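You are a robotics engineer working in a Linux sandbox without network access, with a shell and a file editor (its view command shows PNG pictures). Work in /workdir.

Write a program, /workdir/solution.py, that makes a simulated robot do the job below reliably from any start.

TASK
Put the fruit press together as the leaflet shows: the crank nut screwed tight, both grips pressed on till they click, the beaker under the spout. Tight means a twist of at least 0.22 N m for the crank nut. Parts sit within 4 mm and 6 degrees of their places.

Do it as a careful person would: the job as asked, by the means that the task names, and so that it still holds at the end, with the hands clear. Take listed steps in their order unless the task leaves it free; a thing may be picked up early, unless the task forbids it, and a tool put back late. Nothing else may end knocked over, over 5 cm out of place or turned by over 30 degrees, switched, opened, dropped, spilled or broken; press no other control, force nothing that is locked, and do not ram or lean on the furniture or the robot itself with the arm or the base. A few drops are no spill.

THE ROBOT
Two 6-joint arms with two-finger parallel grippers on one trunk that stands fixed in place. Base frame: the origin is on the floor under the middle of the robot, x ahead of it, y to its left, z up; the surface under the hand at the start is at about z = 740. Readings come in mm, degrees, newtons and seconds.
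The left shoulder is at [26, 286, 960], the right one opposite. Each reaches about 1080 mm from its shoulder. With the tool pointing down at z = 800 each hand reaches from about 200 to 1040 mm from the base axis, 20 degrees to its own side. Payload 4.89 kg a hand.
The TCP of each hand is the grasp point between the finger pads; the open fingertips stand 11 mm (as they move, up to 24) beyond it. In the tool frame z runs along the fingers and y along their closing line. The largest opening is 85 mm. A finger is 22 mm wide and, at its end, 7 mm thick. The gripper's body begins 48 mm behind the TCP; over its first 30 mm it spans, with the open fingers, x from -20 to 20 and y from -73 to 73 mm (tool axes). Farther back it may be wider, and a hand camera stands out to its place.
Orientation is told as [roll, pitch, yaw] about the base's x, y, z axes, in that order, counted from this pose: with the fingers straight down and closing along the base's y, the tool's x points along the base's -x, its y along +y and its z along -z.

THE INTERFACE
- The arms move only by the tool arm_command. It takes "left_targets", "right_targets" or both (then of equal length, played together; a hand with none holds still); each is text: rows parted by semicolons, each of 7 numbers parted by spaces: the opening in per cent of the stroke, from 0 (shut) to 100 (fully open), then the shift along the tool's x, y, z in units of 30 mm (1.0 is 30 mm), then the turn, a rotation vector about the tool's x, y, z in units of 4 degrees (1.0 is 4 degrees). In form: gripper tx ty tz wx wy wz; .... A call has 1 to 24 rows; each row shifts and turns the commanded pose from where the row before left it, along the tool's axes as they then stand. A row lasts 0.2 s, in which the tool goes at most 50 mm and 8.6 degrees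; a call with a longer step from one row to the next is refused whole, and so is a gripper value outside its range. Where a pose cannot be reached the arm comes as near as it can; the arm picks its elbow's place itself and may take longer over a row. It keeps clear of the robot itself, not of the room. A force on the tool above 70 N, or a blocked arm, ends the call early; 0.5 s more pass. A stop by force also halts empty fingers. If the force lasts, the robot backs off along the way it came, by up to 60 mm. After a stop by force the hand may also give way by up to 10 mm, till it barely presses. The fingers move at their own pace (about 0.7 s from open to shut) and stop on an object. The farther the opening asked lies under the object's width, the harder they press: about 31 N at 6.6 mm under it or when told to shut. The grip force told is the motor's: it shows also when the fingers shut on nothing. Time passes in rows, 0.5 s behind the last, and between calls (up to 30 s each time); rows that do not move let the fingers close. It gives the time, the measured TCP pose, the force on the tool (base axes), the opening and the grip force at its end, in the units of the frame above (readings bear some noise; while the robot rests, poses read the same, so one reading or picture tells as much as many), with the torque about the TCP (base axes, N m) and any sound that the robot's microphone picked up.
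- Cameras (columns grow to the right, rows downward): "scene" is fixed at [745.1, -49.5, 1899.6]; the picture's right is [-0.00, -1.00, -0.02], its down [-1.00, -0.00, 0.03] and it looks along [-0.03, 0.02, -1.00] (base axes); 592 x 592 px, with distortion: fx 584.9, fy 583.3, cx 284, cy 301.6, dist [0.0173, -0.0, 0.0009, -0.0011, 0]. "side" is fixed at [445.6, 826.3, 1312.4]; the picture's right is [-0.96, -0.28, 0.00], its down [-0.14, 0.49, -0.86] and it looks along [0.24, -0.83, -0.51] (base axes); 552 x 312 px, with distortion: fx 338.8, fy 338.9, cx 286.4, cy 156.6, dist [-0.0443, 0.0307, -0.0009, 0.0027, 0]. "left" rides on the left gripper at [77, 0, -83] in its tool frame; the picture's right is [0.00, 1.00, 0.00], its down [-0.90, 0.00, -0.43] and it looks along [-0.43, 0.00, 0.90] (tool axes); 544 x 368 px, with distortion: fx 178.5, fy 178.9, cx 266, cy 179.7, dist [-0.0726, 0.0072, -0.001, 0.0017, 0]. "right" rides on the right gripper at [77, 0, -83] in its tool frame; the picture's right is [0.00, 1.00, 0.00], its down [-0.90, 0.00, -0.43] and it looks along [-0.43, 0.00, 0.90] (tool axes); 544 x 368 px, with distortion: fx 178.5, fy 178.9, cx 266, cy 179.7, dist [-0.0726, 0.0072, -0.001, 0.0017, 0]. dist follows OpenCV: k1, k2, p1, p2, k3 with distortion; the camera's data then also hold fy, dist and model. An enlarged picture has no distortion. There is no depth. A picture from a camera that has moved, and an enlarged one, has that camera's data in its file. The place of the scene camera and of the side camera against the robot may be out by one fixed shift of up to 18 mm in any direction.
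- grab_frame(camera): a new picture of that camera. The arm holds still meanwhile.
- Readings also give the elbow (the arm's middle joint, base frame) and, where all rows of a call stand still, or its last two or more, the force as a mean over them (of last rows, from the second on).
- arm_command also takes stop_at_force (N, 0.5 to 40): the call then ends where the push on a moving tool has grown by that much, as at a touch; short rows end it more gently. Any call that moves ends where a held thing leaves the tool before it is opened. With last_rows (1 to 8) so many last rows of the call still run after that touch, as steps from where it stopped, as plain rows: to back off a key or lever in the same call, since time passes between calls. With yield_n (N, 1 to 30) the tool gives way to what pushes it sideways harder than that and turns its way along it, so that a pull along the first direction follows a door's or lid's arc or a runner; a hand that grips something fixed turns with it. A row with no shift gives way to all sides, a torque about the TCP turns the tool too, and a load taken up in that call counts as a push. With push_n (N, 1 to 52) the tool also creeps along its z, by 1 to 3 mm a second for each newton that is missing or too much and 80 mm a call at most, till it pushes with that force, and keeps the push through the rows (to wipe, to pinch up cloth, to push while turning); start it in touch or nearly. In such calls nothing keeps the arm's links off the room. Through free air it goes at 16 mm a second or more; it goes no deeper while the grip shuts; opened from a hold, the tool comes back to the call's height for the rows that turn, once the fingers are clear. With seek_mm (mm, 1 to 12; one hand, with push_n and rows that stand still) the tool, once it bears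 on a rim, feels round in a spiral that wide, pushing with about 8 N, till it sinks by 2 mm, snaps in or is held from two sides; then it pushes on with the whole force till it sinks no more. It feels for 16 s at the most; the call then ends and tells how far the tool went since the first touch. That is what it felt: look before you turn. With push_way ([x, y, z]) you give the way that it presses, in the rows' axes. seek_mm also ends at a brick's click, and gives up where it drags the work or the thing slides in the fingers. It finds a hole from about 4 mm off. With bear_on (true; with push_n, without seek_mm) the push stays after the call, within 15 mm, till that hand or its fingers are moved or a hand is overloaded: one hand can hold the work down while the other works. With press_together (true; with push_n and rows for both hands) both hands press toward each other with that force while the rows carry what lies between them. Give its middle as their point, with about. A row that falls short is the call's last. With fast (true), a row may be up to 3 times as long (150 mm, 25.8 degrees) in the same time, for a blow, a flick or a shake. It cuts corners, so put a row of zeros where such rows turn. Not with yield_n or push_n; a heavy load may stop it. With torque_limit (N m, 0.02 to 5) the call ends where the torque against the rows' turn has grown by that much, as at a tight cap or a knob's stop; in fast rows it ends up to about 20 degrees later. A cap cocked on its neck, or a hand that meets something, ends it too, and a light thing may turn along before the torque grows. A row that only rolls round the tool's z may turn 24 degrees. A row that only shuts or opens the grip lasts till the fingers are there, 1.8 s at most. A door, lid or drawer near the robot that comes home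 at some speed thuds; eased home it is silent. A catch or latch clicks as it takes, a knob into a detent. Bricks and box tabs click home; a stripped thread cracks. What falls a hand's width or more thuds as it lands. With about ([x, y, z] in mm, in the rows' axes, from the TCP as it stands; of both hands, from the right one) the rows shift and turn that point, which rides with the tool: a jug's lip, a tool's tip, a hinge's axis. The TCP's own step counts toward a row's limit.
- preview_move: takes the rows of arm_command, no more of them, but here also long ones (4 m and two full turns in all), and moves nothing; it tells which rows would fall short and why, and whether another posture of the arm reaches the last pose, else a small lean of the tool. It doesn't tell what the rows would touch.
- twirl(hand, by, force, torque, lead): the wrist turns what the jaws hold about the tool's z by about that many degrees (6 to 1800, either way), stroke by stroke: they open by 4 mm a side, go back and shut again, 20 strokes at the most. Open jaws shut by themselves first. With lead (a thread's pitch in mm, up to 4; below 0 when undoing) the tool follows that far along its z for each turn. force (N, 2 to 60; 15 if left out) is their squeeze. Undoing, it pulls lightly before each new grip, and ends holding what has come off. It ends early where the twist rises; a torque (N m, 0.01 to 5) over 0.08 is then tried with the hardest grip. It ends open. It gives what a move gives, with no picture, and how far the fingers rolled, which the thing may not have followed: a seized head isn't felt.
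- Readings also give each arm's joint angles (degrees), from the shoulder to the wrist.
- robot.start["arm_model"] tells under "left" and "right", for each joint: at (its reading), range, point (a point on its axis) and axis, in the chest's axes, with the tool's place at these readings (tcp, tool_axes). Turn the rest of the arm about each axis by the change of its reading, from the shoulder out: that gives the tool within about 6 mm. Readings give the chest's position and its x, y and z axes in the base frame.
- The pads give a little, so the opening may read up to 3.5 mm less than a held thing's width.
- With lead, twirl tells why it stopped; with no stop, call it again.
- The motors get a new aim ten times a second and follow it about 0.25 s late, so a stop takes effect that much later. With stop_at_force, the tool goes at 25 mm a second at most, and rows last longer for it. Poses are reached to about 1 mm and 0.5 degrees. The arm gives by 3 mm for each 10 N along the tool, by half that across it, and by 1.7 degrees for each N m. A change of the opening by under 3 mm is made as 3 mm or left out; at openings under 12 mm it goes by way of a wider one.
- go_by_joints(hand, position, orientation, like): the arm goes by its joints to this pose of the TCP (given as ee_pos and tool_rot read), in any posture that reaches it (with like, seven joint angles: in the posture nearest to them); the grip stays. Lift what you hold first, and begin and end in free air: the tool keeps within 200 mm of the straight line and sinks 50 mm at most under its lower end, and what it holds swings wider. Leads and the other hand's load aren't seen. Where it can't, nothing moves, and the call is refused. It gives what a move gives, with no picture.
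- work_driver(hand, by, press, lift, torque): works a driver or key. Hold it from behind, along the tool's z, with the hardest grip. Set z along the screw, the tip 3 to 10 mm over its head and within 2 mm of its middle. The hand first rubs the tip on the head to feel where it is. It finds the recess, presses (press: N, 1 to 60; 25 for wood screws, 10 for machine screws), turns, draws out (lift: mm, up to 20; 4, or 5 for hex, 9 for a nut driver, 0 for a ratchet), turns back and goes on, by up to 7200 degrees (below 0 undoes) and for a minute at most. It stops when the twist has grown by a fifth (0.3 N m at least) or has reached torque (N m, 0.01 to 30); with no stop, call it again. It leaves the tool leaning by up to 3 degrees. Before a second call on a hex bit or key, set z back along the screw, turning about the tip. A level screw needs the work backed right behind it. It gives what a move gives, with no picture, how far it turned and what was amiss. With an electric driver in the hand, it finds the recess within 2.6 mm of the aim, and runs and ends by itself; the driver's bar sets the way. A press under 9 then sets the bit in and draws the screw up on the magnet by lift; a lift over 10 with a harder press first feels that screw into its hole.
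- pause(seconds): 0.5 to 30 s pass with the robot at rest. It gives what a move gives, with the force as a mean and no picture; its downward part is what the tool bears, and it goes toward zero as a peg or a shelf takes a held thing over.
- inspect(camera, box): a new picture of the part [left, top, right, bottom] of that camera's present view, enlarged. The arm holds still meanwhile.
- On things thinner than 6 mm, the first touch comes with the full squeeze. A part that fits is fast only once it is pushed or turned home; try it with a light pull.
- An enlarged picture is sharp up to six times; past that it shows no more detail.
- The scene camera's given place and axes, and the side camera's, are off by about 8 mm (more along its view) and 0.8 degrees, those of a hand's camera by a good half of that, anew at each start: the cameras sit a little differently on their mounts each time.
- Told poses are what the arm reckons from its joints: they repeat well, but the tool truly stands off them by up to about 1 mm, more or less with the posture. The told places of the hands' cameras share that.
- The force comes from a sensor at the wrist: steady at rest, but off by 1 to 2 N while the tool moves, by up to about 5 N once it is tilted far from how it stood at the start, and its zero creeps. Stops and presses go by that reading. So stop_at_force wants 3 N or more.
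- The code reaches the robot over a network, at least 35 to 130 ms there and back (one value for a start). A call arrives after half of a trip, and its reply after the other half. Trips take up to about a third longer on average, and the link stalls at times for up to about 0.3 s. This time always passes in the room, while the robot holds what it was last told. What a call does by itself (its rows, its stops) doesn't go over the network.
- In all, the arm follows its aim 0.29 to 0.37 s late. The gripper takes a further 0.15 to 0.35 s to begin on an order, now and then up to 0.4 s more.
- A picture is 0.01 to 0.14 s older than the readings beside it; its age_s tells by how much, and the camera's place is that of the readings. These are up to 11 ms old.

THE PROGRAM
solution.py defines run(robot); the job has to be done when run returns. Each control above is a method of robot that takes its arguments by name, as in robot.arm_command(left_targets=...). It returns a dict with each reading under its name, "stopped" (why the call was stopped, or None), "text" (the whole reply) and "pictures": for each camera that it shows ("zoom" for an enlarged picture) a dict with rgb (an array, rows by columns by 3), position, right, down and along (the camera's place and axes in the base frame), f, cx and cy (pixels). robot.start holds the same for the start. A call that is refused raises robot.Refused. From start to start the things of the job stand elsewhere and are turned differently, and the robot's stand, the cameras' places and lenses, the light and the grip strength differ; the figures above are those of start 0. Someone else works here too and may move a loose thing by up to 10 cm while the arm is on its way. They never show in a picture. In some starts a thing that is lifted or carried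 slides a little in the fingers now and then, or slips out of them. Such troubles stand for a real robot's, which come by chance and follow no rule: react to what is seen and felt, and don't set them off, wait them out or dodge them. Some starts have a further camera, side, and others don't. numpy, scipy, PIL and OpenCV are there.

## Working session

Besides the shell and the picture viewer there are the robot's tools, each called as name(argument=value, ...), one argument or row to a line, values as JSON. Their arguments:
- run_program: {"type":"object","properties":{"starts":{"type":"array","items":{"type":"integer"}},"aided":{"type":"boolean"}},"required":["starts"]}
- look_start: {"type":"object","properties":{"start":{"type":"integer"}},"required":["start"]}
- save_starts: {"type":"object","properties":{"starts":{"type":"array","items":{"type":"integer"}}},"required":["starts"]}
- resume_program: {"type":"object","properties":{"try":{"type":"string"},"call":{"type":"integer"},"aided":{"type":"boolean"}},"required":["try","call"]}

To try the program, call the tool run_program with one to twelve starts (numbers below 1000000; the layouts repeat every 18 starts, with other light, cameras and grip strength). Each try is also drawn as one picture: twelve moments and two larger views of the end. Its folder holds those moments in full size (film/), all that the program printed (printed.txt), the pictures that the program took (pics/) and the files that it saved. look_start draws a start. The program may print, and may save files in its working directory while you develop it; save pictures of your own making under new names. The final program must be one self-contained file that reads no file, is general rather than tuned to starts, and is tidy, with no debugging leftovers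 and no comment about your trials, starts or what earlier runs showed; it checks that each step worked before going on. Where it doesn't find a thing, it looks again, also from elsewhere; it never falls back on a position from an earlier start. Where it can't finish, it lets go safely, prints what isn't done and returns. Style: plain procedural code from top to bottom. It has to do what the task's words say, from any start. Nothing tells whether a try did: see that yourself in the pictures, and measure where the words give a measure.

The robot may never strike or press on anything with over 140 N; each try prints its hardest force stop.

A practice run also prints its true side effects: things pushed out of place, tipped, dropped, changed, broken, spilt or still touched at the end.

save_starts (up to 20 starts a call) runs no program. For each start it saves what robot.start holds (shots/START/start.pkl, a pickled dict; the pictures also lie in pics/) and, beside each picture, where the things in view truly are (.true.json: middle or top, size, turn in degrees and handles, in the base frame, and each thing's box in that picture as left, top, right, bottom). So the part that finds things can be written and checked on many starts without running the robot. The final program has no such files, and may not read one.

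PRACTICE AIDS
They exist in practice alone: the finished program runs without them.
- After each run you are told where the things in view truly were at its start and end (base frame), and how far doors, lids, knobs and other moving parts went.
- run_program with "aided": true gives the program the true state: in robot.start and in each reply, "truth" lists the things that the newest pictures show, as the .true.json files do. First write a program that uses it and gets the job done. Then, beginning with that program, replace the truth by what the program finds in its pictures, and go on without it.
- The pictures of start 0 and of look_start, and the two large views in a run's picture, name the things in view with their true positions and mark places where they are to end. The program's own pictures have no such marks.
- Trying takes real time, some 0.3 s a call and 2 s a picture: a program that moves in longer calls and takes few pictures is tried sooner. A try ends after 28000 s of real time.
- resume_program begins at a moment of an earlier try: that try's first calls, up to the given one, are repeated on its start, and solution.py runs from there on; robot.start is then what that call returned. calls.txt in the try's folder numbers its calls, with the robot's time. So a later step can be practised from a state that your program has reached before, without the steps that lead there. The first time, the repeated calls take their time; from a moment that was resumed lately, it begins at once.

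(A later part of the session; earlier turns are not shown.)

```bash
cd /workdir; ls runs | grep 013; for d in runs/013_*; do echo == $d; ls $d | head -8 | tr '\n' ' '; echo; cat $d/printed.txt | tail -5; grep -E "SETBACK|CRASH|END|shove|put down|follow" $d/log.txt | cut -c1-200; done; free -m; df -h /workdir | tail -1
```

```text
013_start18
013_start19
013_start20
013_start21
013_start22
013_start23
013_start25
013_start26
013_start27
013_start30
013_start32
013_start34
== runs/013_start18
calls.txt film film.png log.txt pics printed.txt solution.py state00.pkl 
1284#542 SETBACK the fingers did not close on the stave
1315#553 SETBACK the fingers met something on their way in
1331#560 shove left [641.1 180.  778.8] [  3.4 133.4   0. ] [ 0.  0. -1.] -90 8.9
1357#564 SETBACK the stave cannot be grasped
1453#604 follow press [ 7.2 -2.9  0.2 -0.   0.   0.2] 0.4795759996407858
1929#756 SETBACK the grip is not to be seen well in the fingers
2117#853 END cpu 313
== runs/013_start19
calls.txt film film.png log.txt pics printed.txt solution.py state00.pkl 
1178#522 SETBACK the fingers did not close on the stave
1846#779 END cpu 266
== runs/013_start20
log.txt pics printed.txt solution.py 
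== runs/013_start21
log.txt pics printed.txt solution.py 
== runs/013_start22
log.txt pics printed.txt solution.py 
== runs/013_start23
log.txt pics printed.txt solution.py 
== runs/013_start25
log.txt pics printed.txt solution.py 
== runs/013_start26
log.txt pics printed.txt solution.py 
== runs/013_start27
calls.txt film film.png log.txt pics printed.txt solution.py 
== runs/013_start30
calls.txt film film.png log.txt pics printed.txt solution.py state00.pkl 
1118#509 shove left [391.  301.9 779. ] [ 2.6 63.5  0. ] [ 0.  0. -1.] -90 8.9
1136#513 SETBACK the stave cannot be grasped
1146#519 shove left [395.8 322.2 779. ] [ 0.3 43.4  0. ] [ 0.  0. -1.] -90 12.0
1166#523 SETBACK the stave cannot be grasped
1824#767 follow press [ 4.1  9.8  0.5 -0.   0.   4.5] 0.47359645637218806
1873#792 END cpu 311
== runs/013_start32
log.txt pics printed.txt solution.py 
== runs/013_start34
log.txt pics printed.txt solution.py 
               total        used        free      shared  buff/cache   available
Mem:            3984         285        3788          13          69        3699
Swap:              0           0           0
/dev/vda        252G  4.0G   78G   5% /
```

```bash
cd /workdir; for s in 18 19 30; do ls -la --time-style=full-iso runs/013_start$s | awk '{print $7,$9}' | grep -E "state00|state19|log.txt|solution"; done; head -5 runs/013_start18/log.txt | cut -c1-250
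```

```text
08:36:27.538415409 log.txt
07:14:42.031947799 solution.py
07:28:09.140295575 state00.pkl
08:34:13.166641191 state19.pkl
08:28:34.062400770 log.txt
07:13:21.831661054 solution.py
07:27:56.258288293 state00.pkl
08:25:47.104723642 state19.pkl
08:27:24.406398616 log.txt
07:13:22.067228057 solution.py
07:28:00.020536155 state00.pkl
08:23:33.844919393 state19.pkl
122#77 bench scene [800. -32. 752.] 0.34005209859485536 0.5809344025263448 40 [799.6 -20.6 751.3] -179.7197016098408
122#77 update [749.6 -20.4 751.2] 700 40 0 ho78 pl75 bl74 wa71 bl70 gr67 cr67 di65 gr56 be54 st74 st69 st66 st65 st65 st62 st61 st60 st57 st67
122#77 STEP 0 cpu 79
134#83 update [ 845.  -220.7  761. ] 95 3 1 di63
134#83 pick disc right [ 844.7 -220.4  761.7] size 32 46 cost 3.7 tilt 35 True
```

View /workdir/runs/013_start30/film.png

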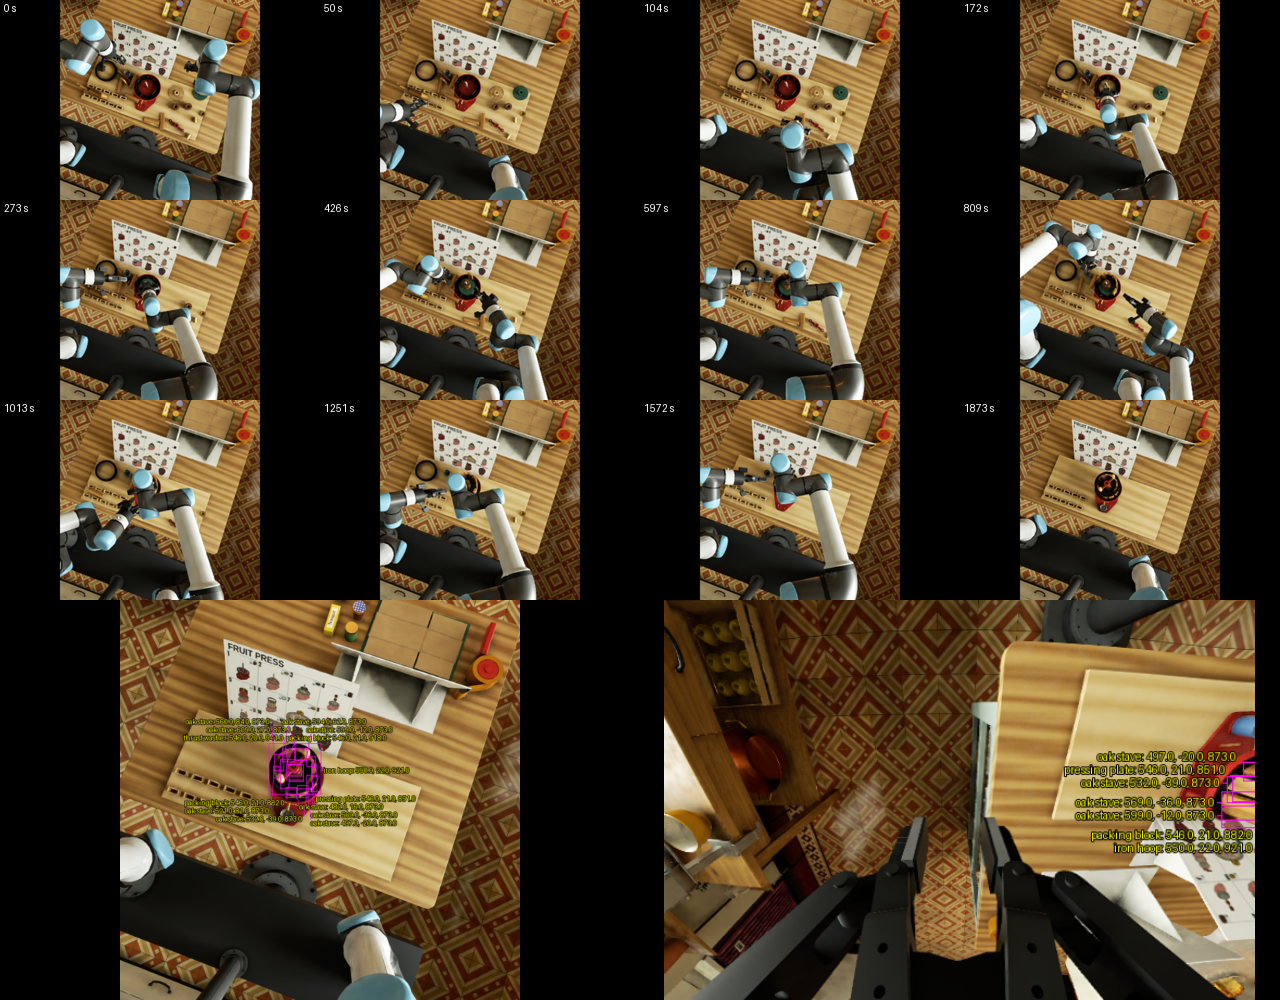

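```bash
cd /workdir; grep -E "STEP|sight|set |bore|feel" runs/013_start19/log.txt | cut -c1-150 | sed -n 12,200p
```

```text
290#162   sight block [82. 82.] [ 0.5 -0.5  0.7 -0.2 -0.2 -1.4]
290#162 STEP 3 cpu 96
346#184   feel right 6.7 [-0.2, 0.5, 0.4] [-0.1 -0.1 -6.7  0.1 -0.1  0.1]
346#184   set True 0.7 [-0.2, 0.5, 0.4]
349#190   sight block [79. 80.] [ 0.7 -0.2  0.4 -0.1 -0.7  1.8]
349#190 STEP 4 cpu 100
416#213   feel left 12.7 [-0.4, 0.0, 1.2] [  0.4   0.3 -12.7   0.2  -0.3   0. ]
416#213   set True 0.7 [-0.4, 0.0, 1.2]
419#219   sight stave [75. 75.] [ 0.   0.3  0.3 -0.5  0.2 -1.6]
419#219 STEP 5 cpu 109
472#240   feel left 14.5 [0.8, 0.7, 0.1] [ -0.2  -0.3 -14.5   0.2  -0.1   0. ]
472#240   set True 2.5 [0.8, 0.7, 0.1]
475#246   sight stave [75. 74.] [-0.7 -0.1  1.5 -0.1 -0.  -1.4]
475#246 STEP 6 cpu 116
530#267   feel left 13.6 [0.0, -0.8, 0.8] [ -0.3  -0.3 -13.5  -0.3   0.1   0.1]
530#267   set True 1.5 [0.0, -0.8, 0.8]
533#273   sight stave [67. 67.] [ 0.4  0.6 -0.6 -0.8  0.4  0.2]
533#273 STEP 7 cpu 125
637#305   feel right 12.5 [0.9, 0.0, 0.5] [  0.3  -0.6 -12.5   0.    0.1   0.1]
637#305   set True 0.5 [0.9, 0.0, 0.5]
640#311   sight stave [68. 68.] [ 0.1 -0.5  0.5 -0.9 -0.7  0.6]
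640#311 STEP 8 cpu 150
747#346   feel right 12.6 [0.9, -0.6, 0.5] [ -0.2   0.2 -12.6   0.2   0.1  -0.1]
747#346   set True 0.6 [0.9, -0.6, 0.5]
750#352   sight stave [81. 81.] [ 0.4 -0.1  1.  -0.5 -0.1  0.9]
750#352 STEP 9 cpu 169
844#385   feel right 13.7 [0.8, 0.4, 0.2] [  0.3  -0.2 -13.7  -0.3  -0.1  -0.1]
844#385   set True 1.7 [0.8, 0.4, 0.2]
848#391   sight stave [69. 70.] [0.2 1.3 1.  0.4 0.  0.4]
848#391 STEP 10 cpu 183
946#424   feel right 12.1 [-0.4, 0.0, 0.6] [ -0.1   0.  -12.1   0.1  -0.    0.1]
946#424   set True 0.1 [-0.4, 0.0, 0.6]
950#430   sight stave [76. 76.] [-0.1  0.8  0.5  1.2  0.5  0.8]
950#430 STEP 11 cpu 201
1054#462   feel right 26.6 [1.3, 0.2, 0.4] [ -0.4   0.8 -26.6   0.2   0.4   0.3]
1054#462   set True 14.6 [1.3, 0.2, 0.4]
1056#463   bore {} 8.3 [-0.2  1.4 -8.3  0.5  0.4  0.6]
1060#464   bore {'seek_mm': 3.5} 0.2 [-0.6  4.3 -0.2  2.  -0.1 -0.3]
1063#470   sight stave [76. 78.] [-0.4 -0.1 -0.9  0.7  0.5 -0.4]
1063#470 STEP 12 cpu 221
1140#502   feel left 27.8 [1.0, -1.2, 0.1] [ -0.5  -0.4 -27.8  -0.2   0.5  -0.3]
1140#502   set True 15.8 [1.0, -1.2, 0.1]
1141#503   bore {} 10.1 [ -1.   -1.3 -10.1  -0.6   0.7  -0.4]
1147#504   bore {'seek_mm': 3.5} 1.2 [ 0.1 -2.6 -1.2 -1.2 -2.3  0.1]
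1150#510   sight stave [79. 79.] [-0.5 -0.  -1.2 -0.1 -0.6 -0.2]
1150#510 STEP 13 cpu 227
1264#557   feel right 13.0 [-0.6, -0.1, 0.8] [ -0.2  -0.  -13.   -0.    0.1  -0.2]
1264#557   set True 1.0 [-0.6, -0.1, 0.8]
1267#563   sight stave [68. 68.] [ 1.7  1.6  0.   1.2 -1.6  1.9]
1267#563 STEP 14 cpu 236
1321#585   feel left 6.6 [-0.1, -0.6, -0.6] [-0.5  0.5 -6.6 -0.1  0.   0.1]
1321#585   set True 0.6 [-0.1, -0.6, -0.6]
1325#591   sight hoop [63. 63.] [-0.5 -0.7 -0.4 -0.4  0.4 -0. ]
1325#591 STEP 15 cpu 240
1382#614   feel right 7.3 [-0.4, -0.2, 1.1] [ 1.  -0.5 -7.2 -0.   0.1 -0.3]
1382#614   set True 1.2 [-0.4, -0.2, 1.1]
1386#620   sight washer [77. 77.] [-0.7 -0.1  0.5 -1.   0.2  0.4]
1386#620 STEP 16 cpu 245
1427#641   feel right 6.8 [0.3, 0.0, -1.8] [-0.8  0.9 -6.7 -0.  -0.  -0.3]
1427#641   set True 0.7 [0.3, 0.0, -1.8]
1437#650   sight crank [14. 69.] [-1.   0.4 11.2  1.   0.6 58.9]
1624#662   sight crank [33. 61.] [ -0.1   0.2   0.7   0.5  -0.  150.4]
1624#662 STEP 17 cpu 249
1684#690   feel right 6.4 [-0.2, 0.8, 2.1] [ 4.7  0.4 -4.3  0.1 -0.  -0.3]
1684#690   set True 0.4 [-0.2, 0.8, 2.1]
1689#696   sight grip [53. 56.] [ 0.4 -0.3  0.5 -0.7  0.1  5. ]
1698#699   feel right 14.7 [0.3, 0.1, 0.5] [  0.4   0.8 -14.7   0.1   0.1   0.2]
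1702#705   sight grip [59. 59.] [ 0.4 -0.5  0.9  1.3 -0.3 -2.4]
1702#705 STEP 18 cpu 255
1748#726   feel right 6.9 [0.6, 1.7, 1.0] [ 4.7  0.4 -5.   0.1  0.2  0. ]
1748#726   set True 0.9 [0.6, 1.7, 1.0]
1752#732   sight grip [50. 51.] [-0.3  0.2 -0.1  0.7  0.1 -1.1]
1762#735   feel right 15.3 [-0.3, 0.1, 0.3] [ -0.2   0.6 -15.3   0.2  -0.2  -0.1]
1766#741   sight grip [58. 58.] [-0.  -0.2  0.4  0.5 -0.2  0.7]
1766#741 STEP 19 cpu 260
1828#770   feel left 10.1 [-1.5, 0.3, 0.5] [ -1.1   0.3 -10.    0.1  -0.2  -0.1]
1828#770   set True 4.1 [-1.5, 0.3, 0.5]
1830#771   bore {} 1.4 [ 0.6  0.4 -1.5 -0.  -0.2 -0.1]
1834#777   sight beaker [63. 63.] [-0.6 -0.8  0.6 -0.   0.4  0.9]
```

```bash
cd /workdir; ls runs/013_start19/pics | tail -8; ls runs/013_start19/v0[5-7]*sight*; cat runs/013_start19/pics/$(ls runs/013_start19/pics | grep json | tail -1); ls runs/013_start19/film; python - <<'E'
import cv2,numpy as np
ims=[cv2.imread(f'/workdir/runs/013_start19/v{n:04d}_sight.jpg') for n in (591,620,662,741)]
cv2.imwrite('/workdir/tmp/a.png',np.vstack(ims))
E
```

```text
839_zoom.json
839_zoom.png
840_zoom.json
840_zoom.png
841_zoom.json
841_zoom.png
842_zoom.json
842_zoom.png
runs/013_start19/v0510_sight.jpg
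runs/013_start19/v0563_sight.jpg
runs/013_start19/v0591_sight.jpg
runs/013_start19/v0620_sight.jpg
runs/013_start19/v0650_sight.jpg
runs/013_start19/v0662_sight.jpg
runs/013_start19/v0696_sight.jpg
runs/013_start19/v0705_sight.jpg
runs/013_start19/v0732_sight.jpg
runs/013_start19/v0741_sight.jpg
runs/013_start19/v0777_sight.jpg
{"position": [569.7, -134.2, 950.0], "right": [0.0003, 0.5066, 0.8621], "down": [0.933, -0.3103, 0.182], "along": [0.3598, 0.8043, -0.4728], "f": 407.5, "cx": 287.1, "cy": 173.2, "age_s": 0.039}00_0s.png
01_50s.png
02_105s.png
03_151s.png
04_250s.png
05_394s.png
06_621s.png
07_818s.png
08_1020s.png
09_1194s.png
10_1510s.png
11_1846s.png
```

View /workdir/tmp/a.png

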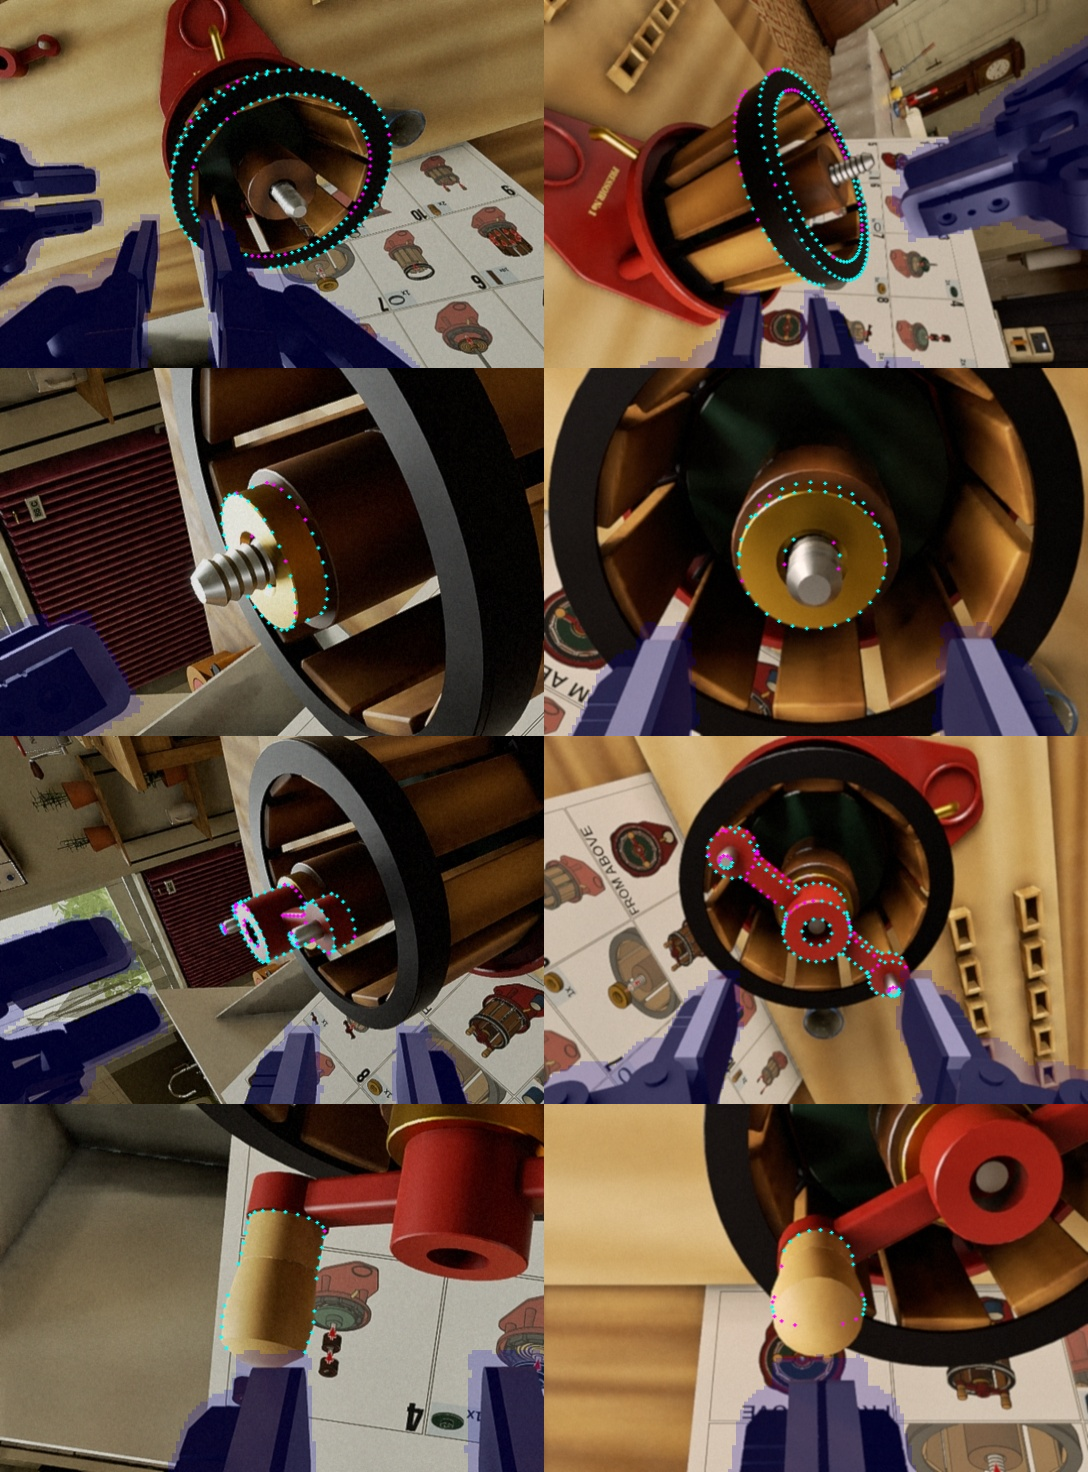

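```bash
cd /workdir; sed -n '/STEP 17/,$p' runs/013_start19/log.txt | cut -c1-200; python - <<'E'
import cv2,numpy as np
ims=[cv2.imread(f'/workdir/runs/013_start19/{n}.jpg') for n in ('v0696_sight','v0705_sight','v0732_sight','v0777_sight')]
cv2.imwrite('/workdir/tmp/a.png',np.vstack(ims))
E
```

```text
1624#662 STEP 17 cpu 249
1638#668 update [ 684.5 -317.2  764.2] 95 3 1 gr70
1638#668 pick grip right [ 684.7 -316.9  763. ] size 23 37 cost 3.8 tilt 40 True
1648#671   last look 0.48 0.6 22
1654#673   shut 22.9 30.3 [0.4, -0.3, 0.3]
1670#679   anchor left [0.4 0.2 0.3 0.1] 0.55 196
1670#681   anchor right [-0.3  0.2 -0.3  0.2] 0.33 96
1670#681   held right grip [32. 35. 10. 18. 28.] [  3.3  -0.    3.1  -1.1 -12.9  -1.3] 3.7
1676#685   anchor left [ 0.6 -0.   0.   0. ] 0.51 196
1676#687   held right grip [29. 46. 25. 26. 15.] [-3.5  0.1 -1.4 -0.2 11.5 -0.3] 3.0
1684#690   feel right 6.4 [-0.2, 0.8, 2.1] [ 4.7  0.4 -4.3  0.1 -0.  -0.3]
1684#690   set True 0.4 [-0.2, 0.8, 2.1]
1689#694   anchor left [ 0.7 -0.   0.2  0.1] 0.54 196
1689#696   anchor right [-0.5  0.8  0.2  0. ] 0.38 118
1689#696   sight grip [53. 56.] [ 0.4 -0.3  0.5 -0.7  0.1  5. ]
1698#699   feel right 14.7 [0.3, 0.1, 0.5] [  0.4   0.8 -14.7   0.1   0.1   0.2]
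1698#700     reply arm_command ['heard: snap'] ['stopped', 'text', 'heard', 'pictures']
1700#700   pressed 14 -0.3 [-0.1, -1.1, 13.5] 0
1702#703   anchor left [ 0.7 -0.   0.1  0.2] 0.54 196
1702#705   anchor right [0.  0.7 0.6 0.1] 0.46 213
1702#705   sight grip [59. 59.] [ 0.4 -0.5  0.9  1.3 -0.3 -2.4]
1702#705 STEP 18 cpu 255
1715#711 update [ 501.9 -274.3  764.3] 95 3 1 gr73
1715#711 pick grip right [ 501.8 -273.9  763. ] size 23 37 cost 3.7 tilt 37 True
1724#714   last look 0.42 1.5 22
1729#716   shut 22.3 30.8 [-0.8, -0.2, -0.2]
1740#721   anchor left [ 0.6 -0.1  0.6  0.1] 0.55 185
1740#723   anchor right [-0.5  1.  -0.2  0.2] 0.41 112
1740#723   held right grip [32. 34. 24. 30. 26.] [ 1.3  1.3  0.4 -0.2 -1.3 -0.2] 1.8
1748#726   feel right 6.9 [0.6, 1.7, 1.0] [ 4.7  0.4 -5.   0.1  0.2  0. ]
1748#726   set True 0.9 [0.6, 1.7, 1.0]
1752#730   anchor left [ 0.7 -0.2  0.7  0.1] 0.55 185
1752#732   anchor right [-0.1 -0.  -0.4  0.4] 0.39 198
1752#732   sight grip [50. 51.] [-0.3  0.2 -0.1  0.7  0.1 -1.1]
1762#735   feel right 15.3 [-0.3, 0.1, 0.3] [ -0.2   0.6 -15.3   0.2  -0.2  -0.1]
1762#736     reply arm_command ['heard: snap'] ['stopped', 'text', 'heard', 'pictures']
1764#736   pressed 14 0.2 [-0.2, -0.1, 13.1] 0
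1766#739   anchor left [ 0.8 -0.   1.   0.1] 0.57 185
1766#741   anchor right [-0.4 -0.  -0.1  0. ] 0.41 198
1766#741   sight grip [58. 58.] [-0.  -0.2  0.4  0.5 -0.2  0.7]
1766#741 STEP 19 cpu 260
1783#747 update [758.5 271.5 772.1] 95 3 1 be52
1783#747 pick beaker left [758.  271.4 773.2] size 45 59 cost 2.8 tilt 19 True
1790#750   last look 0.67 0.4 102
1796#752   shut 45.2 30.8 [-0.7, -0.3, 1.7]
1807#757   anchor left [0.8 0.1 0.5 0.1] 0.37 203
1807#759   anchor right [-1.6 -0.5 -0.3  0. ] 0.5 248
1807#759   held left beaker [33. 59. 47. 45. 32.] [ -0.2   0.4   0.4   0.4 -13.3  -0.1] 5.8
1815#763   anchor left [-0.3 -0.4 -0.   0.3] 0.41 154
1815#765   anchor right [-0.3 -1.9 -0.4  0.2] 0.59 212
1815#765   held left beaker [60. 62. 36. 45. 26.] [ 1.1  0.1 -0.9  0.2  0.5 -0. ] 1.5
1828#770   feel left 10.1 [-1.5, 0.3, 0.5] [ -1.1   0.3 -10.    0.1  -0.2  -0.1]
1828#770   set True 4.1 [-1.5, 0.3, 0.5]
1830#771   bore {} 1.4 [ 0.6  0.4 -1.5 -0.  -0.2 -0.1]
1834#775   anchor left [ 0.2  0.   0.4 -0.3] 0.44 194
1834#777   anchor right [-0.2 -1.7 -0.3  0.1] 0.55 212
1834#777   sight beaker [63. 63.] [-0.6 -0.8  0.6 -0.   0.4  0.9]
1846#779 END cpu 266
```

View /workdir/tmp/a.png

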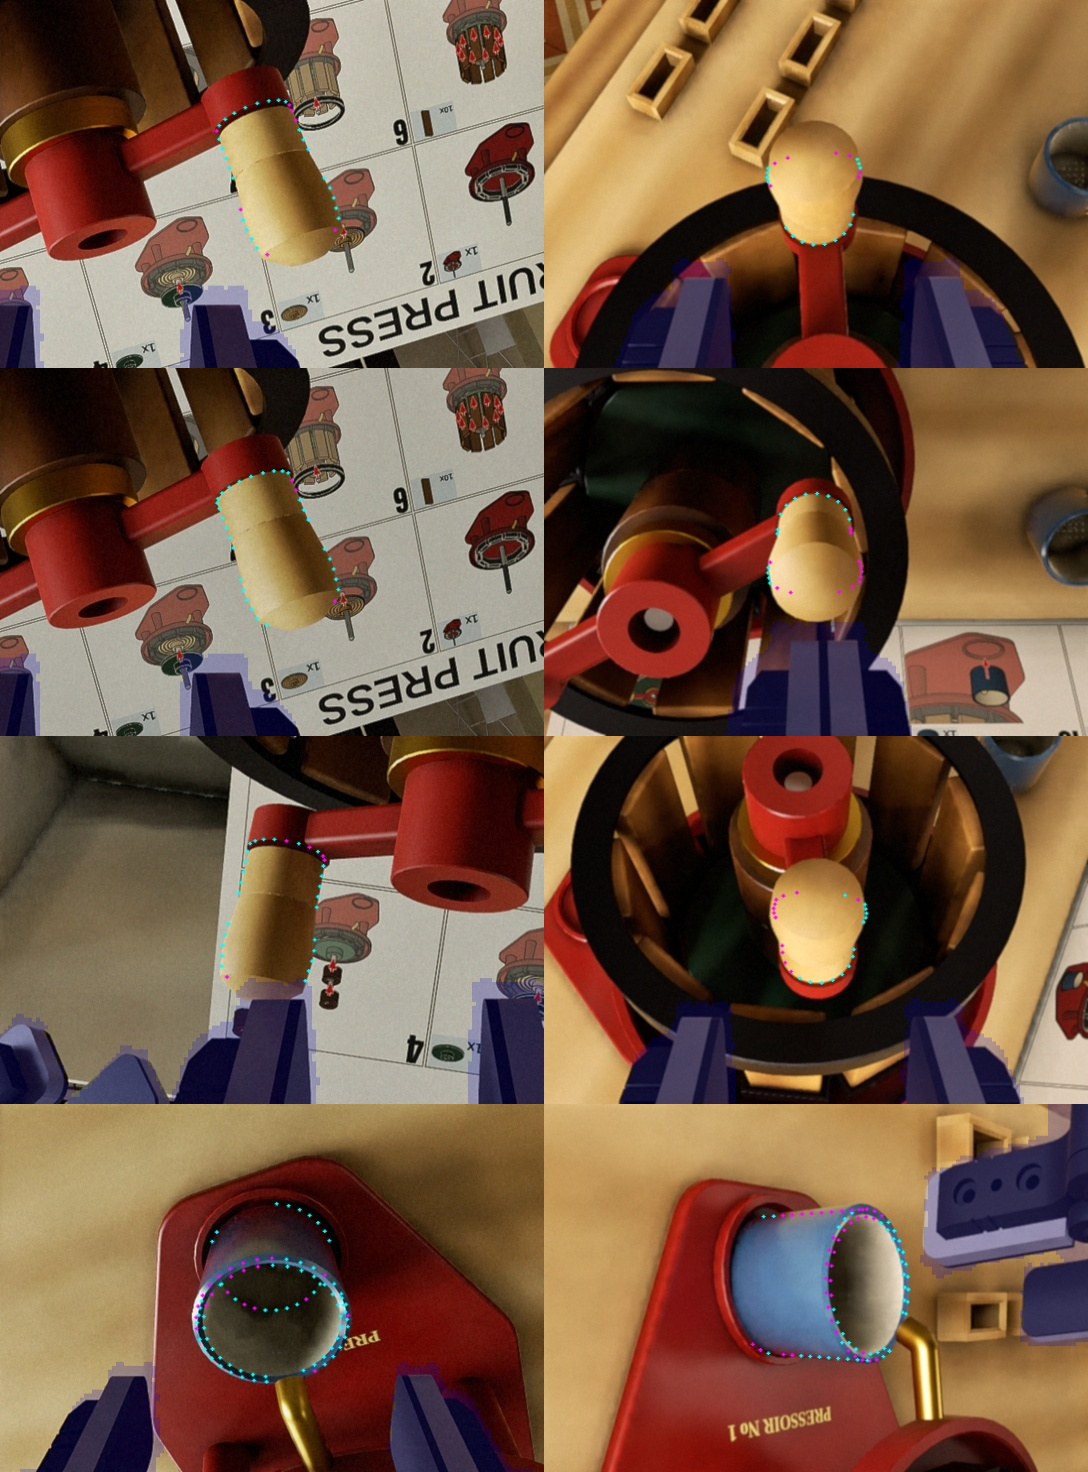

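```bash
cd /workdir; sed -n '/STEP 16/,$p' runs/013_start30/log.txt | cut -c1-200
```

```text
1359#618 STEP 16 cpu 285
1371#624 update [ 377.6 -243.4  765.5] 95 3 1 cr69
1371#624 pick crank right [ 377.8 -243.2  765.2] size 32 46 cost 2.3 tilt 0 True
1379#627   last look 0.73 0.5 138
1385#629   shut 31.6 24.3 [0.0, -1.0, 1.4]
1394#634   anchor left [-0.3 -0.5 -0.2  0.2] 0.53 253
1394#636   anchor right [ 0.4  0.4  0.1 -0. ] 0.43 219
1394#636   held right crank [64. 64. 58. 62. 38. 29. 32. 27. 26.] [-0.3  0.4  0.2  0.5  1.4  0. ] 0.5
1400#639   feel right 7.1 [0.8, -0.4, -0.7] [-0.6  0.2 -7.   0.2 -0.1 -0.2]
1400#639   set True 1.1 [0.8, -0.4, -0.7]
1410#646   anchor left [-0.2 -0.5  0.2  0.1] 0.5 253
1410#648   anchor right [-0.4  0.5  0.4  0.1] 0.42 241
1410#648   sight crank [19. 72.] [-0.6  0.2 10.9  0.5  0.2 59.2]
1417#651     reply twirl ['fingers rolled: 930.0', 'strokes: 6'] ['stopped', 'text', 'fingers rolled', 'strokes', 'pictures']
1484#651   twirl [  0.3  -0.4 240.1] None 48.4 149.9
1484#652     reply twirl ['fingers rolled: 720.0', 'strokes: 5'] ['stopped', 'text', 'fingers rolled', 'strokes', 'pictures']
1541#652   twirl [  0.6   0.1 236.4] None 48.0 150.1
1541#653     reply twirl ['fingers rolled: 360.0', 'strokes: 3'] ['stopped', 'text', 'fingers rolled', 'strokes', 'pictures']
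1572#653   twirl [  0.6   0.1 234.5] None 48.0 150.0
1572#654     reply twirl ['fingers rolled: 43.0', 'strokes: 2', 'stopped: the twist at the wrist rose to the torque asked for'] ['stopped', 'text', 'fingers rolled', 'strokes', 'pictures']
1598#654   twirl [  0.6  -0.  234. ] the twist at the wrist rose to the torque asked for 48.0 -20.1
1602#658   anchor left [-0.2 -0.4  0.3  0.2] 0.49 253
1602#660   anchor right [-0.1 -0.  -0.3  0.1] 0.42 284
1602#660   sight crank [34. 68.] [ -0.2   0.2   0.3   0.3  -0.6 152.6]
1602#660 STEP 17 cpu 289
1613#666 update [ 337.9 -344.5  763.4] 95 3 1 gr83
1613#666 pick grip right [ 337.5 -344.1  762.5] size 23 37 cost 3.5 tilt 39 True
1620#669   last look 0.75 0.4 32
1625#671   shut 22.1 23.7 [0.0, -0.2, -0.7]
1643#677   anchor left [-0.1 -0.3  0.3  0.3] 0.5 248
1643#679   held right grip [62. 62. 49. 30. 29.] [-0.5 -0.2 -0.3  0.1  0.3 -0.1] 0.6
1650#682   feel right 7.2 [0.5, -1.1, 3.3] [-5.2 -0.4 -5.  -0.2 -0.2  0.1]
1650#682   set True 1.2 [0.5, -1.1, 3.3]
1653#686   anchor left [-0.  -0.3  0.5  0.2] 0.49 248
1653#688   anchor right [0.1 0.1 0.1 0.2] 0.51 159
1653#688   sight grip [58. 73.] [ 0.2 -0.1  1.7 -0.2  0.  -0.3]
1669#692   feel left 13.3 [-0.4, -0.1, 2.3] [  0.9  -0.1 -13.2   0.2   0.3   0.3]
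1669#693     reply arm_command ['heard: snap'] ['stopped', 'text', 'heard', 'pictures']
1671#693   pressed 14 -2.2 [-3.1, 0.3, 12.1] 0
1673#696   anchor left [ 0.2 -0.2  0.6  0.4] 0.49 230
1673#696   sight grip [25. 25.] [-0.5  0.6  3.9 -0.5 -1.6 -0.5]
1697#706   sight grip [67. 67.] [-0.  -0.6  0.4  0.7 -0.2  3.5]
1697#706 STEP 18 cpu 295
1708#712 update [ 457.7 -352.1  762.6] 95 3 1 gr71
1708#712 pick grip right [ 457.  -352.5  763.7] size 23 37 cost 4.3 tilt 22 True
1716#715   last look 0.68 0.5 30
1720#717   shut 22.3 23.9 [0.7, -1.5, 1.3]
1737#723   anchor left [ 0.1 -0.4 -0.2  0.3] 0.57 194
1737#725   held right grip [46. 42. 36. 25. 29.] [ 0.7 -0.5  1.5 -0.3 -3.9 -0.5] 1.5
1742#728     reply arm_command ['heard: snap'] ['stopped', 'text', 'heard', 'stopped in row 7 (right hand)', 'pictures']
1744#728   feel right 5.0 [-1.9, 1.5, -1.6] [ 4.6  0.1 -2.1 -0.2  0.2 -0.1]
1744#728   set True -1.0 [-1.9, 1.5, -1.6]
1748#732   anchor left [-0.  -0.4 -0.4  0.3] 0.57 194
1748#734   anchor right [-0.4  0.6 -0.1  0.3] 0.4 154
1748#734   sight grip [66. 68.] [-0.3 -0.3  0.9 -0.   0.4  1.1]
1748#736   anchor left [-0.1 -0.4 -0.5  0.3] 0.56 194
1748#738   anchor right [-0.3  0.6 -0.3  0.2] 0.4 154
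1748#738   sight grip [68. 68.] [-0.3 -0.3  0.9  0.1  0.3  0.8]
1748#738 STEP 19 cpu 299
1767#744 update [605.  205.1 773.2] 95 3 1 be54
1767#744 pick beaker left [604.7 204.7 773.5] size 45 59 cost 3.1 tilt 20 True
1784#749   last look 0.67 0.5 105
1789#751   shut 46.4 23.3 [-0.1, -0.6, 2.0]
1802#756   anchor left [-0.3  0.7  0.1  0. ] 0.15 264
1802#758   anchor right [-0.3 -0.6 -0.8  0.1] 0.15 220
1824#767 follow press [ 4.1  9.8  0.5 -0.   0.   4.5] 0.47359645637218806
1834#771   anchor left [-0.6 -0.8 -0.5  0.3] 0.41 268
1834#773   anchor right [-0.2 -0.6 -0.1  0.2] 0.51 231
1834#773   held left beaker [25. 63. 38. 35. 42.] [ -7.2   0.1  -0.5   0.2 -15.7  -0. ] 11.8
1843#777   anchor left [-0.9 -0.5 -0.6  0.4] 0.33 149
1843#779   anchor right [-0.2 -0.7  0.   0.4] 0.57 244
1843#779   held left beaker [68. 68. 47. 48. 36.] [ 0.2  0.5  0.2 -0.8  0.9  0.1] 0.9
1855#784   feel left 5.6 [-0.5, -0.4, 2.1] [-0.4  0.2 -5.6 -0.1  0.  -0. ]
1855#784   set True -0.4 [-0.5, -0.4, 2.1]
1859#788   anchor left [-0.4 -0.8 -0.6  0.3] 0.45 223
1859#790   anchor right [-0.  -0.9  0.2  0.4] 0.52 173
1859#790   sight beaker [59. 60.] [ 0.7 -1.6  0.3 -1.6 -1.   1.2]
1873#792 END cpu 311
```

```bash
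cd /workdir; sed -n '/STEP 12/,$p' runs/013_start18/log.txt | cut -c1-170
```

```text
1141#488 STEP 12 cpu 221
1169#496 update [890.8 123.8 756.8] 95 3 1 st74
1169#496 pick stave left [890.4 123.8 757.1] size 31 45 cost 7.0 tilt 1 False
1181#499   last look 0.69 0.5 66
1186#501   shut 30.8 27.1 [-0.3, 0.5, 0.0]
1202#507   held left stave [74. 74. 60. 70. 61.] [ 0.4  0.7  0.1 -0.   0.2  0. ] 0.8
1210#510   taken 10.0 [0.1, -0.8, -0.8] [0.14, 0.03, -0.2]
1230#518   anchor left [-0.   0.1  0.4 -0.3] 0.51 291
1230#520   anchor right [-0.6 -0.1  0.7 -0.2] 0.41 348
1230#520   held right stave [72. 72. 59. 61. 32.] [ 0.  -0.2 -0.7 -0.5 -0.6 -0. ] 0.9
1242#523   feel right 12.4 [1.0, 0.5, 1.5] [  0.   -0.6 -12.4   0.1  -0.1   0.1]
1242#523   set True 0.4 [1.0, 0.5, 1.5]
1246#527   anchor left [ 0.   0.2  0.1 -0.1] 0.48 276
1246#529   anchor right [-0.5 -0.1  0.6 -0.2] 0.43 333
1246#529   sight stave [75. 75.] [ 0.5  0.  -0.6  0.5  0.4 -1.2]
1246#529 STEP 13 cpu 235
1266#536 update [647.4 245.9 756.9] 95 3 1 st77
1266#536 pick stave left [647.4 245.8 756.9] size 31 45 cost 27.3 tilt 40 False
1277#539   last look 0.73 0.2 66
1282#541   shut 6.4 26.9 [15.9, -5.2, 1.1]
1284#542 SETBACK the fingers did not close on the stave
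1301#549 update [647.5 245.8 756.9] 95 3 1 st76
1301#549 pick stave left [636.8 246.4 756.9] size 31 45 cost 29.5 tilt 40 False
1312#552   last look 0.75 0.2 52
1315#553   feel left 11.4 [-0.9, -3.2, 0.4] [  0.8  -0.2 -11.4  -0.1  -0.1   0.1]
1315#553 SETBACK the fingers met something on their way in
1331#560 update [636.8 246.3 757. ] 95 3 1 st73
1331#560 shove left [641.1 180.  778.8] [  3.4 133.4   0. ] [ 0.  0. -1.] -90 8.9
1357#564 SETBACK the stave cannot be grasped
1368#570 update [646.1 375.6 756.2] 95 3 1 st78
1368#570 pick stave left [638.7 375.7 756. ] size 31 45 cost 8.5 tilt 1 False
1380#573   last look 0.82 0.3 55
1386#575   shut 30.8 26.5 [-0.5, 0.6, 0.4]
1401#581   held left stave [80. 80. 67. 81. 57.] [0.8 1.3 0.4 0.  1.5 0.3] 2.1
1408#584   taken 10.0 [-1.2, -0.4, -0.7] [0.12, -0.18, -0.11]
1432#592   anchor left [0.5 0.  0.2 0. ] 0.22 259
1432#594   anchor right [ 0.8 -0.5  0.9  0.2] 0.2 335
1453#604 follow press [ 7.2 -2.9  0.2 -0.   0.   0.2] 0.4795759996407858
1472#609   anchor left [-0.7  0.6  0.1 -0.2] 0.55 270
1472#611   anchor right [-0.9 -0.   0.   0.1] 0.41 338
1472#611   held right stave [75. 75. 60. 64. 64.] [ 0.4  0.7  0.3 -0.2 -0.3  0. ] 0.9
1484#614   feel right 12.9 [1.1, -0.3, 0.9] [ -0.   -0.3 -12.9   0.   -0.1   0. ]
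1484#614   set True 0.9 [1.1, -0.3, 0.9]
1487#618   anchor left [-0.7  0.4 -0.2 -0.2] 0.53 256
1487#620   anchor right [-0.9  0.1 -0.2  0.1] 0.46 306
1487#620   sight stave [76. 76.] [ 0.7 -0.  -0.4  0.1  0.2  1.1]
1487#620 STEP 14 cpu 283
1501#626 update [795.7 265.5 760.7] 95 3 1 ho79
1501#626 pick hoop left [784.4 268.2 760.5] size 14 28 cost 2.3 tilt 0 True
1512#629   last look 0.82 0.6 136
1518#631   shut 14.0 26.7 [1.0, 0.4, 0.3]
1538#637   anchor left [-0.3  0.2 -0.   0.3] 0.45 228
1538#639   anchor right [-0.3  0.2  0.1  0. ] 0.52 305
1538#639   held left hoop [74. 74. 55. 73. 41.] [ 0.1  0.2 -0.2  0.7  0.5  0. ] 1.1
1547#642   feel left 6.3 [-0.5, -0.2, -1.4] [ 0.1  0.3 -6.3 -0.2 -0.1  0.1]
1547#642   set True 0.3 [-0.5, -0.2, -1.4]
1550#646   anchor left [-0.4  0.  -0.   0.3] 0.43 245
1550#648   anchor right [-0.4 -0.1 -0.3  0. ] 0.51 310
1550#648   sight hoop [73. 74.] [-0.5  0.2 -0.7  0.1  0.3 -0. ]
1550#648 STEP 15 cpu 288
1563#654 update [ 635.1 -356.3  755.7] 95 3 1 wa69
1563#654 pick washer right [ 633.3 -356.1  755.3] size 40 54 cost 4.4 tilt 2 True
1571#657   last look 0.79 0.6 57
1576#659   shut 38.7 27.0 [0.5, 0.4, 0.0]
1595#665   anchor left [-0.3  0.1 -0.1 -0.1] 0.48 239
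1595#667   anchor right [-0.7 -0.   0.2  0.3] 0.41 201
1595#667   held right washer [68. 68. 48. 53. 39.] [ 1.3  0.3 -2.   0.2 -0.3  0. ] 2.3
1603#670   feel right 6.7 [0.3, 0.2, 1.3] [-0.4 -0.5 -6.6  0.3 -0.3  0. ]
1603#670   set True 0.6 [0.3, 0.2, 1.3]
1607#674   anchor left [-0.2  0.   0.2 -0.1] 0.49 238
1607#676   anchor right [-0.6  0.3  0.3  0.2] 0.44 207
1607#676   sight washer [77. 76.] [ 0.3 -1.   0.3 -0.   0.2  0.4]
1607#676 STEP 16 cpu 291
1618#682 update [ 629.8 -245.3  764.3] 95 3 1 cr63
1618#682 pick crank right [ 627.  -245.2  764.7] size 32 46 cost 2.3 tilt 1 True
1625#685   last look 0.67 0.6 134
1630#687   shut 31.6 26.6 [1.0, 0.1, 0.7]
1639#692   anchor left [-0.5  0.2  0.2  0.1] 0.52 239
1639#694   anchor right [-0.8 -0.1 -0.3  0.3] 0.35 200
1639#694   held right crank [61. 64. 62. 51. 42. 33. 34. 30. 24.] [-0.7  0.9 -1.1  1.   0.8  1. ] 1.5
1646#697   feel right 6.9 [0.6, -0.3, -1.2] [-0.6  0.4 -6.9  0.2 -0.  -0.1]
1646#697   set True 0.9 [0.6, -0.3, -1.2]
1657#704   anchor left [-0.4  0.5 -0.  -0. ] 0.49 239
1657#706   anchor right [-1.4 -0.3 -0.1  0.2] 0.41 230
1657#706   sight crank [16. 71.] [-0.1  0.2 11.1  0.5  0.2 69.7]
1663#709     reply twirl ['fingers rolled: 940.0', 'strokes: 6'] ['stopped', 'text', 'fingers rolled', 'strokes', 'pictures']
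1731#709   twirl [  1.5  -0.3 240.3] None 48.4 148.7
1731#710     reply twirl ['fingers rolled: 720.0', 'strokes: 5'] ['stopped', 'text', 'fingers rolled', 'strokes', 'pictures']
1788#710   twirl [  1.4  -0.5 237.6] None 48.0 148.8
1788#711     reply twirl ['fingers rolled: 360.0', 'strokes: 3'] ['stopped', 'text', 'fingers rolled', 'strokes', 'pictures']
1819#711   twirl [  1.3  -0.3 236.4] None 47.2 148.7
1819#712     reply twirl ['fingers rolled: 181.0', 'strokes: 4', 'stopped: the twist at the wrist rose to the torque asked for'] ['stopped', 'text', 'fingers rolled', 'st
1858#712   twirl [  1.4  -0.3 236. ] the twist at the wrist rose to the torque asked for 46.8 -23.8
1862#716   anchor left [-0.3  0.3  0.3  0. ] 0.5 239
1862#718   anchor right [-0.7  0.1  0.1  0.1] 0.43 255
1862#718   sight crank [31. 62.] [ -0.5  -0.2   0.2   0.3   0.2 149.6]
1862#718 STEP 17 cpu 295
1874#724 update [ 588.5 -481.6  750.3] 95 3 1 gr72
1874#724 pick grip right [ 588.3 -481.6  750.2] size 23 37 cost 3.7 tilt 39 True
1881#727   last look 0.42 1.2 23
1886#729   shut 22.4 26.4 [-0.8, 0.2, 0.7]
1900#735   anchor left [-0.9  0.8 -0.4  0.1] 0.56 199
1900#737   held right grip [27. 29. 26. 19. 18.] [ 1.2  0.2 -0.7 -1.1 -0.2 -1.3] 1.4
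1906#741   anchor left [-0.9  0.3 -0.3 -0.2] 0.53 203
1906#743   held right grip [17. 22. 19. 26. 18.] [ 1.2 -1.5 -0.9  0.7  0.2  0.7] 2.2
1921#748   anchor left [-0.3  0.5 -0.1 -0.2] 0.47 236
1921#750   held right grip [36. 43. 31. 30. 34.] [  6.   -0.9   1.2  -0.6 -12.3  -0.7] 4.8
1929#754   anchor left [-0.8  0.4 -0.1 -0.2] 0.53 192
1929#756   held right grip [28. 38. 29. 23. 25.] [-5.4  1.5 -0.1 -0.9 12.9 -1.2] 4.6
1929#756 SETBACK the grip is not to be seen well in the fingers
1945#762   anchor left [-0.9  0.4 -0.1  0. ] 0.54 191
1945#764   held right grip [33. 31. 10. 16. 14.] [ 0.2 -0.1 -0.  -0.3 -0.4 -0.3] 0.2
1952#767   feel right 15.9 [-1.0, -2.0, -1.0] [ 10.9  -0.3 -11.6  -0.    0.1  -0.2]
1952#767   set True 9.9 [-1.0, -2.0, -1.0]
1954#768   bore {} 0.0 [ 2.1  1.1  1.9 -0.1  0.1 -0.1]
1959#772   anchor left [-0.9  0.5  0.  -0. ] 0.56 191
1959#774   anchor right [-1.   0.1 -0.2  0.1] 0.46 151
1959#774   sight grip [48. 51.] [ 0.   0.   0.4 -0.3  0.8  2.4]
1969#777   feel right 14.2 [0.3, -0.7, 1.4] [  0.5   0.2 -14.2   0.2  -0.4   0. ]
1969#778     reply arm_command ['heard: snap'] ['stopped', 'text', 'heard', 'pictures']
1971#778   pressed 14 -1.0 [-0.2, -0.8, 12.8] 0
1973#781   anchor left [-0.8  0.5 -0.1  0.1] 0.56 191
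1973#783   anchor right [-0.8 -0.1  0.6  0.3] 0.45 169
1973#783   sight grip [57. 57.] [ 0.2 -0.2  1.3 -1.5  0.5  1. ]
1973#783 STEP 18 cpu 304
1988#789 update [ 844.8 -468.   750.7] 95 3 1 gr72
1988#789 pick grip right [ 844.2 -468.1  750.1] size 23 37 cost 7.2 tilt 18 True
1995#792   last look 0.72 0.1 46
2001#794   shut 22.8 26.8 [0.0, -1.5, 0.5]
2014#799   anchor left [-0.4  0.7 -0.1  0.2] 0.54 205
2014#801   held right grip [73. 73. 57. 56. 46.] [-1.2 -1.   0.1 -0.2  1.6  0.7] 1.4
2021#804   feel right 6.3 [-0.8, 0.1, 2.5] [-6.2 -1.  -1.1  0.2 -0.   0. ]
2021#804   set True 0.3 [-0.8, 0.1, 2.5]
2024#808   anchor left [-0.3  0.6 -0.   0.2] 0.55 205
2024#810   sight grip [56. 70.] [ 0.8  0.   2.1  0.6 -0.9 -0.3]
2034#813   feel right 12.7 [0.5, -1.0, 1.4] [  0.1   0.1 -12.7  -0.1   0.1  -0.3]
2036#814   pressed 14 -1.6 [-0.7, -1.3, 12.8] 0
2036#815     reply arm_command ['heard: snap'] ['stopped', 'text', 'heard', 'pictures']
2038#815   pressed 22 -2.7 [-0.5, -1.4, 22.1] 0
2040#818   anchor left [-0.4  0.7 -0.2  0.2] 0.52 205
2040#820   anchor right [-0.9  0.2 -0.1  0.1] 0.39 206
2040#820   sight grip [49. 49.] [ 0.   0.1  1.1 -0.4  0.2 -0.7]
2040#820 STEP 19 cpu 308
2062#827 update [595.4  25.4 773.5] 95 3 1 be56
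2062#827 pick beaker left [587.9  25.5 772.5] size 45 59 cost 3.4 tilt 20 True
2070#830   last look 0.67 0.3 102
2076#832   shut 44.9 26.6 [-0.1, -0.4, 0.0]
2087#837   anchor left [-1.   0.4  0.2 -0.1] 0.32 242
2087#839   anchor right [-0.9  0.3  0.1  0. ] 0.49 251
2087#839   held left beaker [61. 61. 57. 43. 19.] [-0.3 -0.4 -0.  -1.3 -0.4  0.5] 0.7
2099#844   feel left 7.1 [0.9, -0.8, 0.7] [-2.  -0.5 -6.7 -0.1 -0.  -0.2]
2099#844   set True 1.0 [0.9, -0.8, 0.7]
2103#848   anchor left [-0.8  0.3 -0.   0. ] 0.48 239
2103#850   anchor right [-0.3  0.5  0.5 -0.2] 0.46 253
2103#850   sight beaker [59. 59.] [-0.8 -1.   0.2 -2.   0.8  2.3]
2117#853 END cpu 313
```

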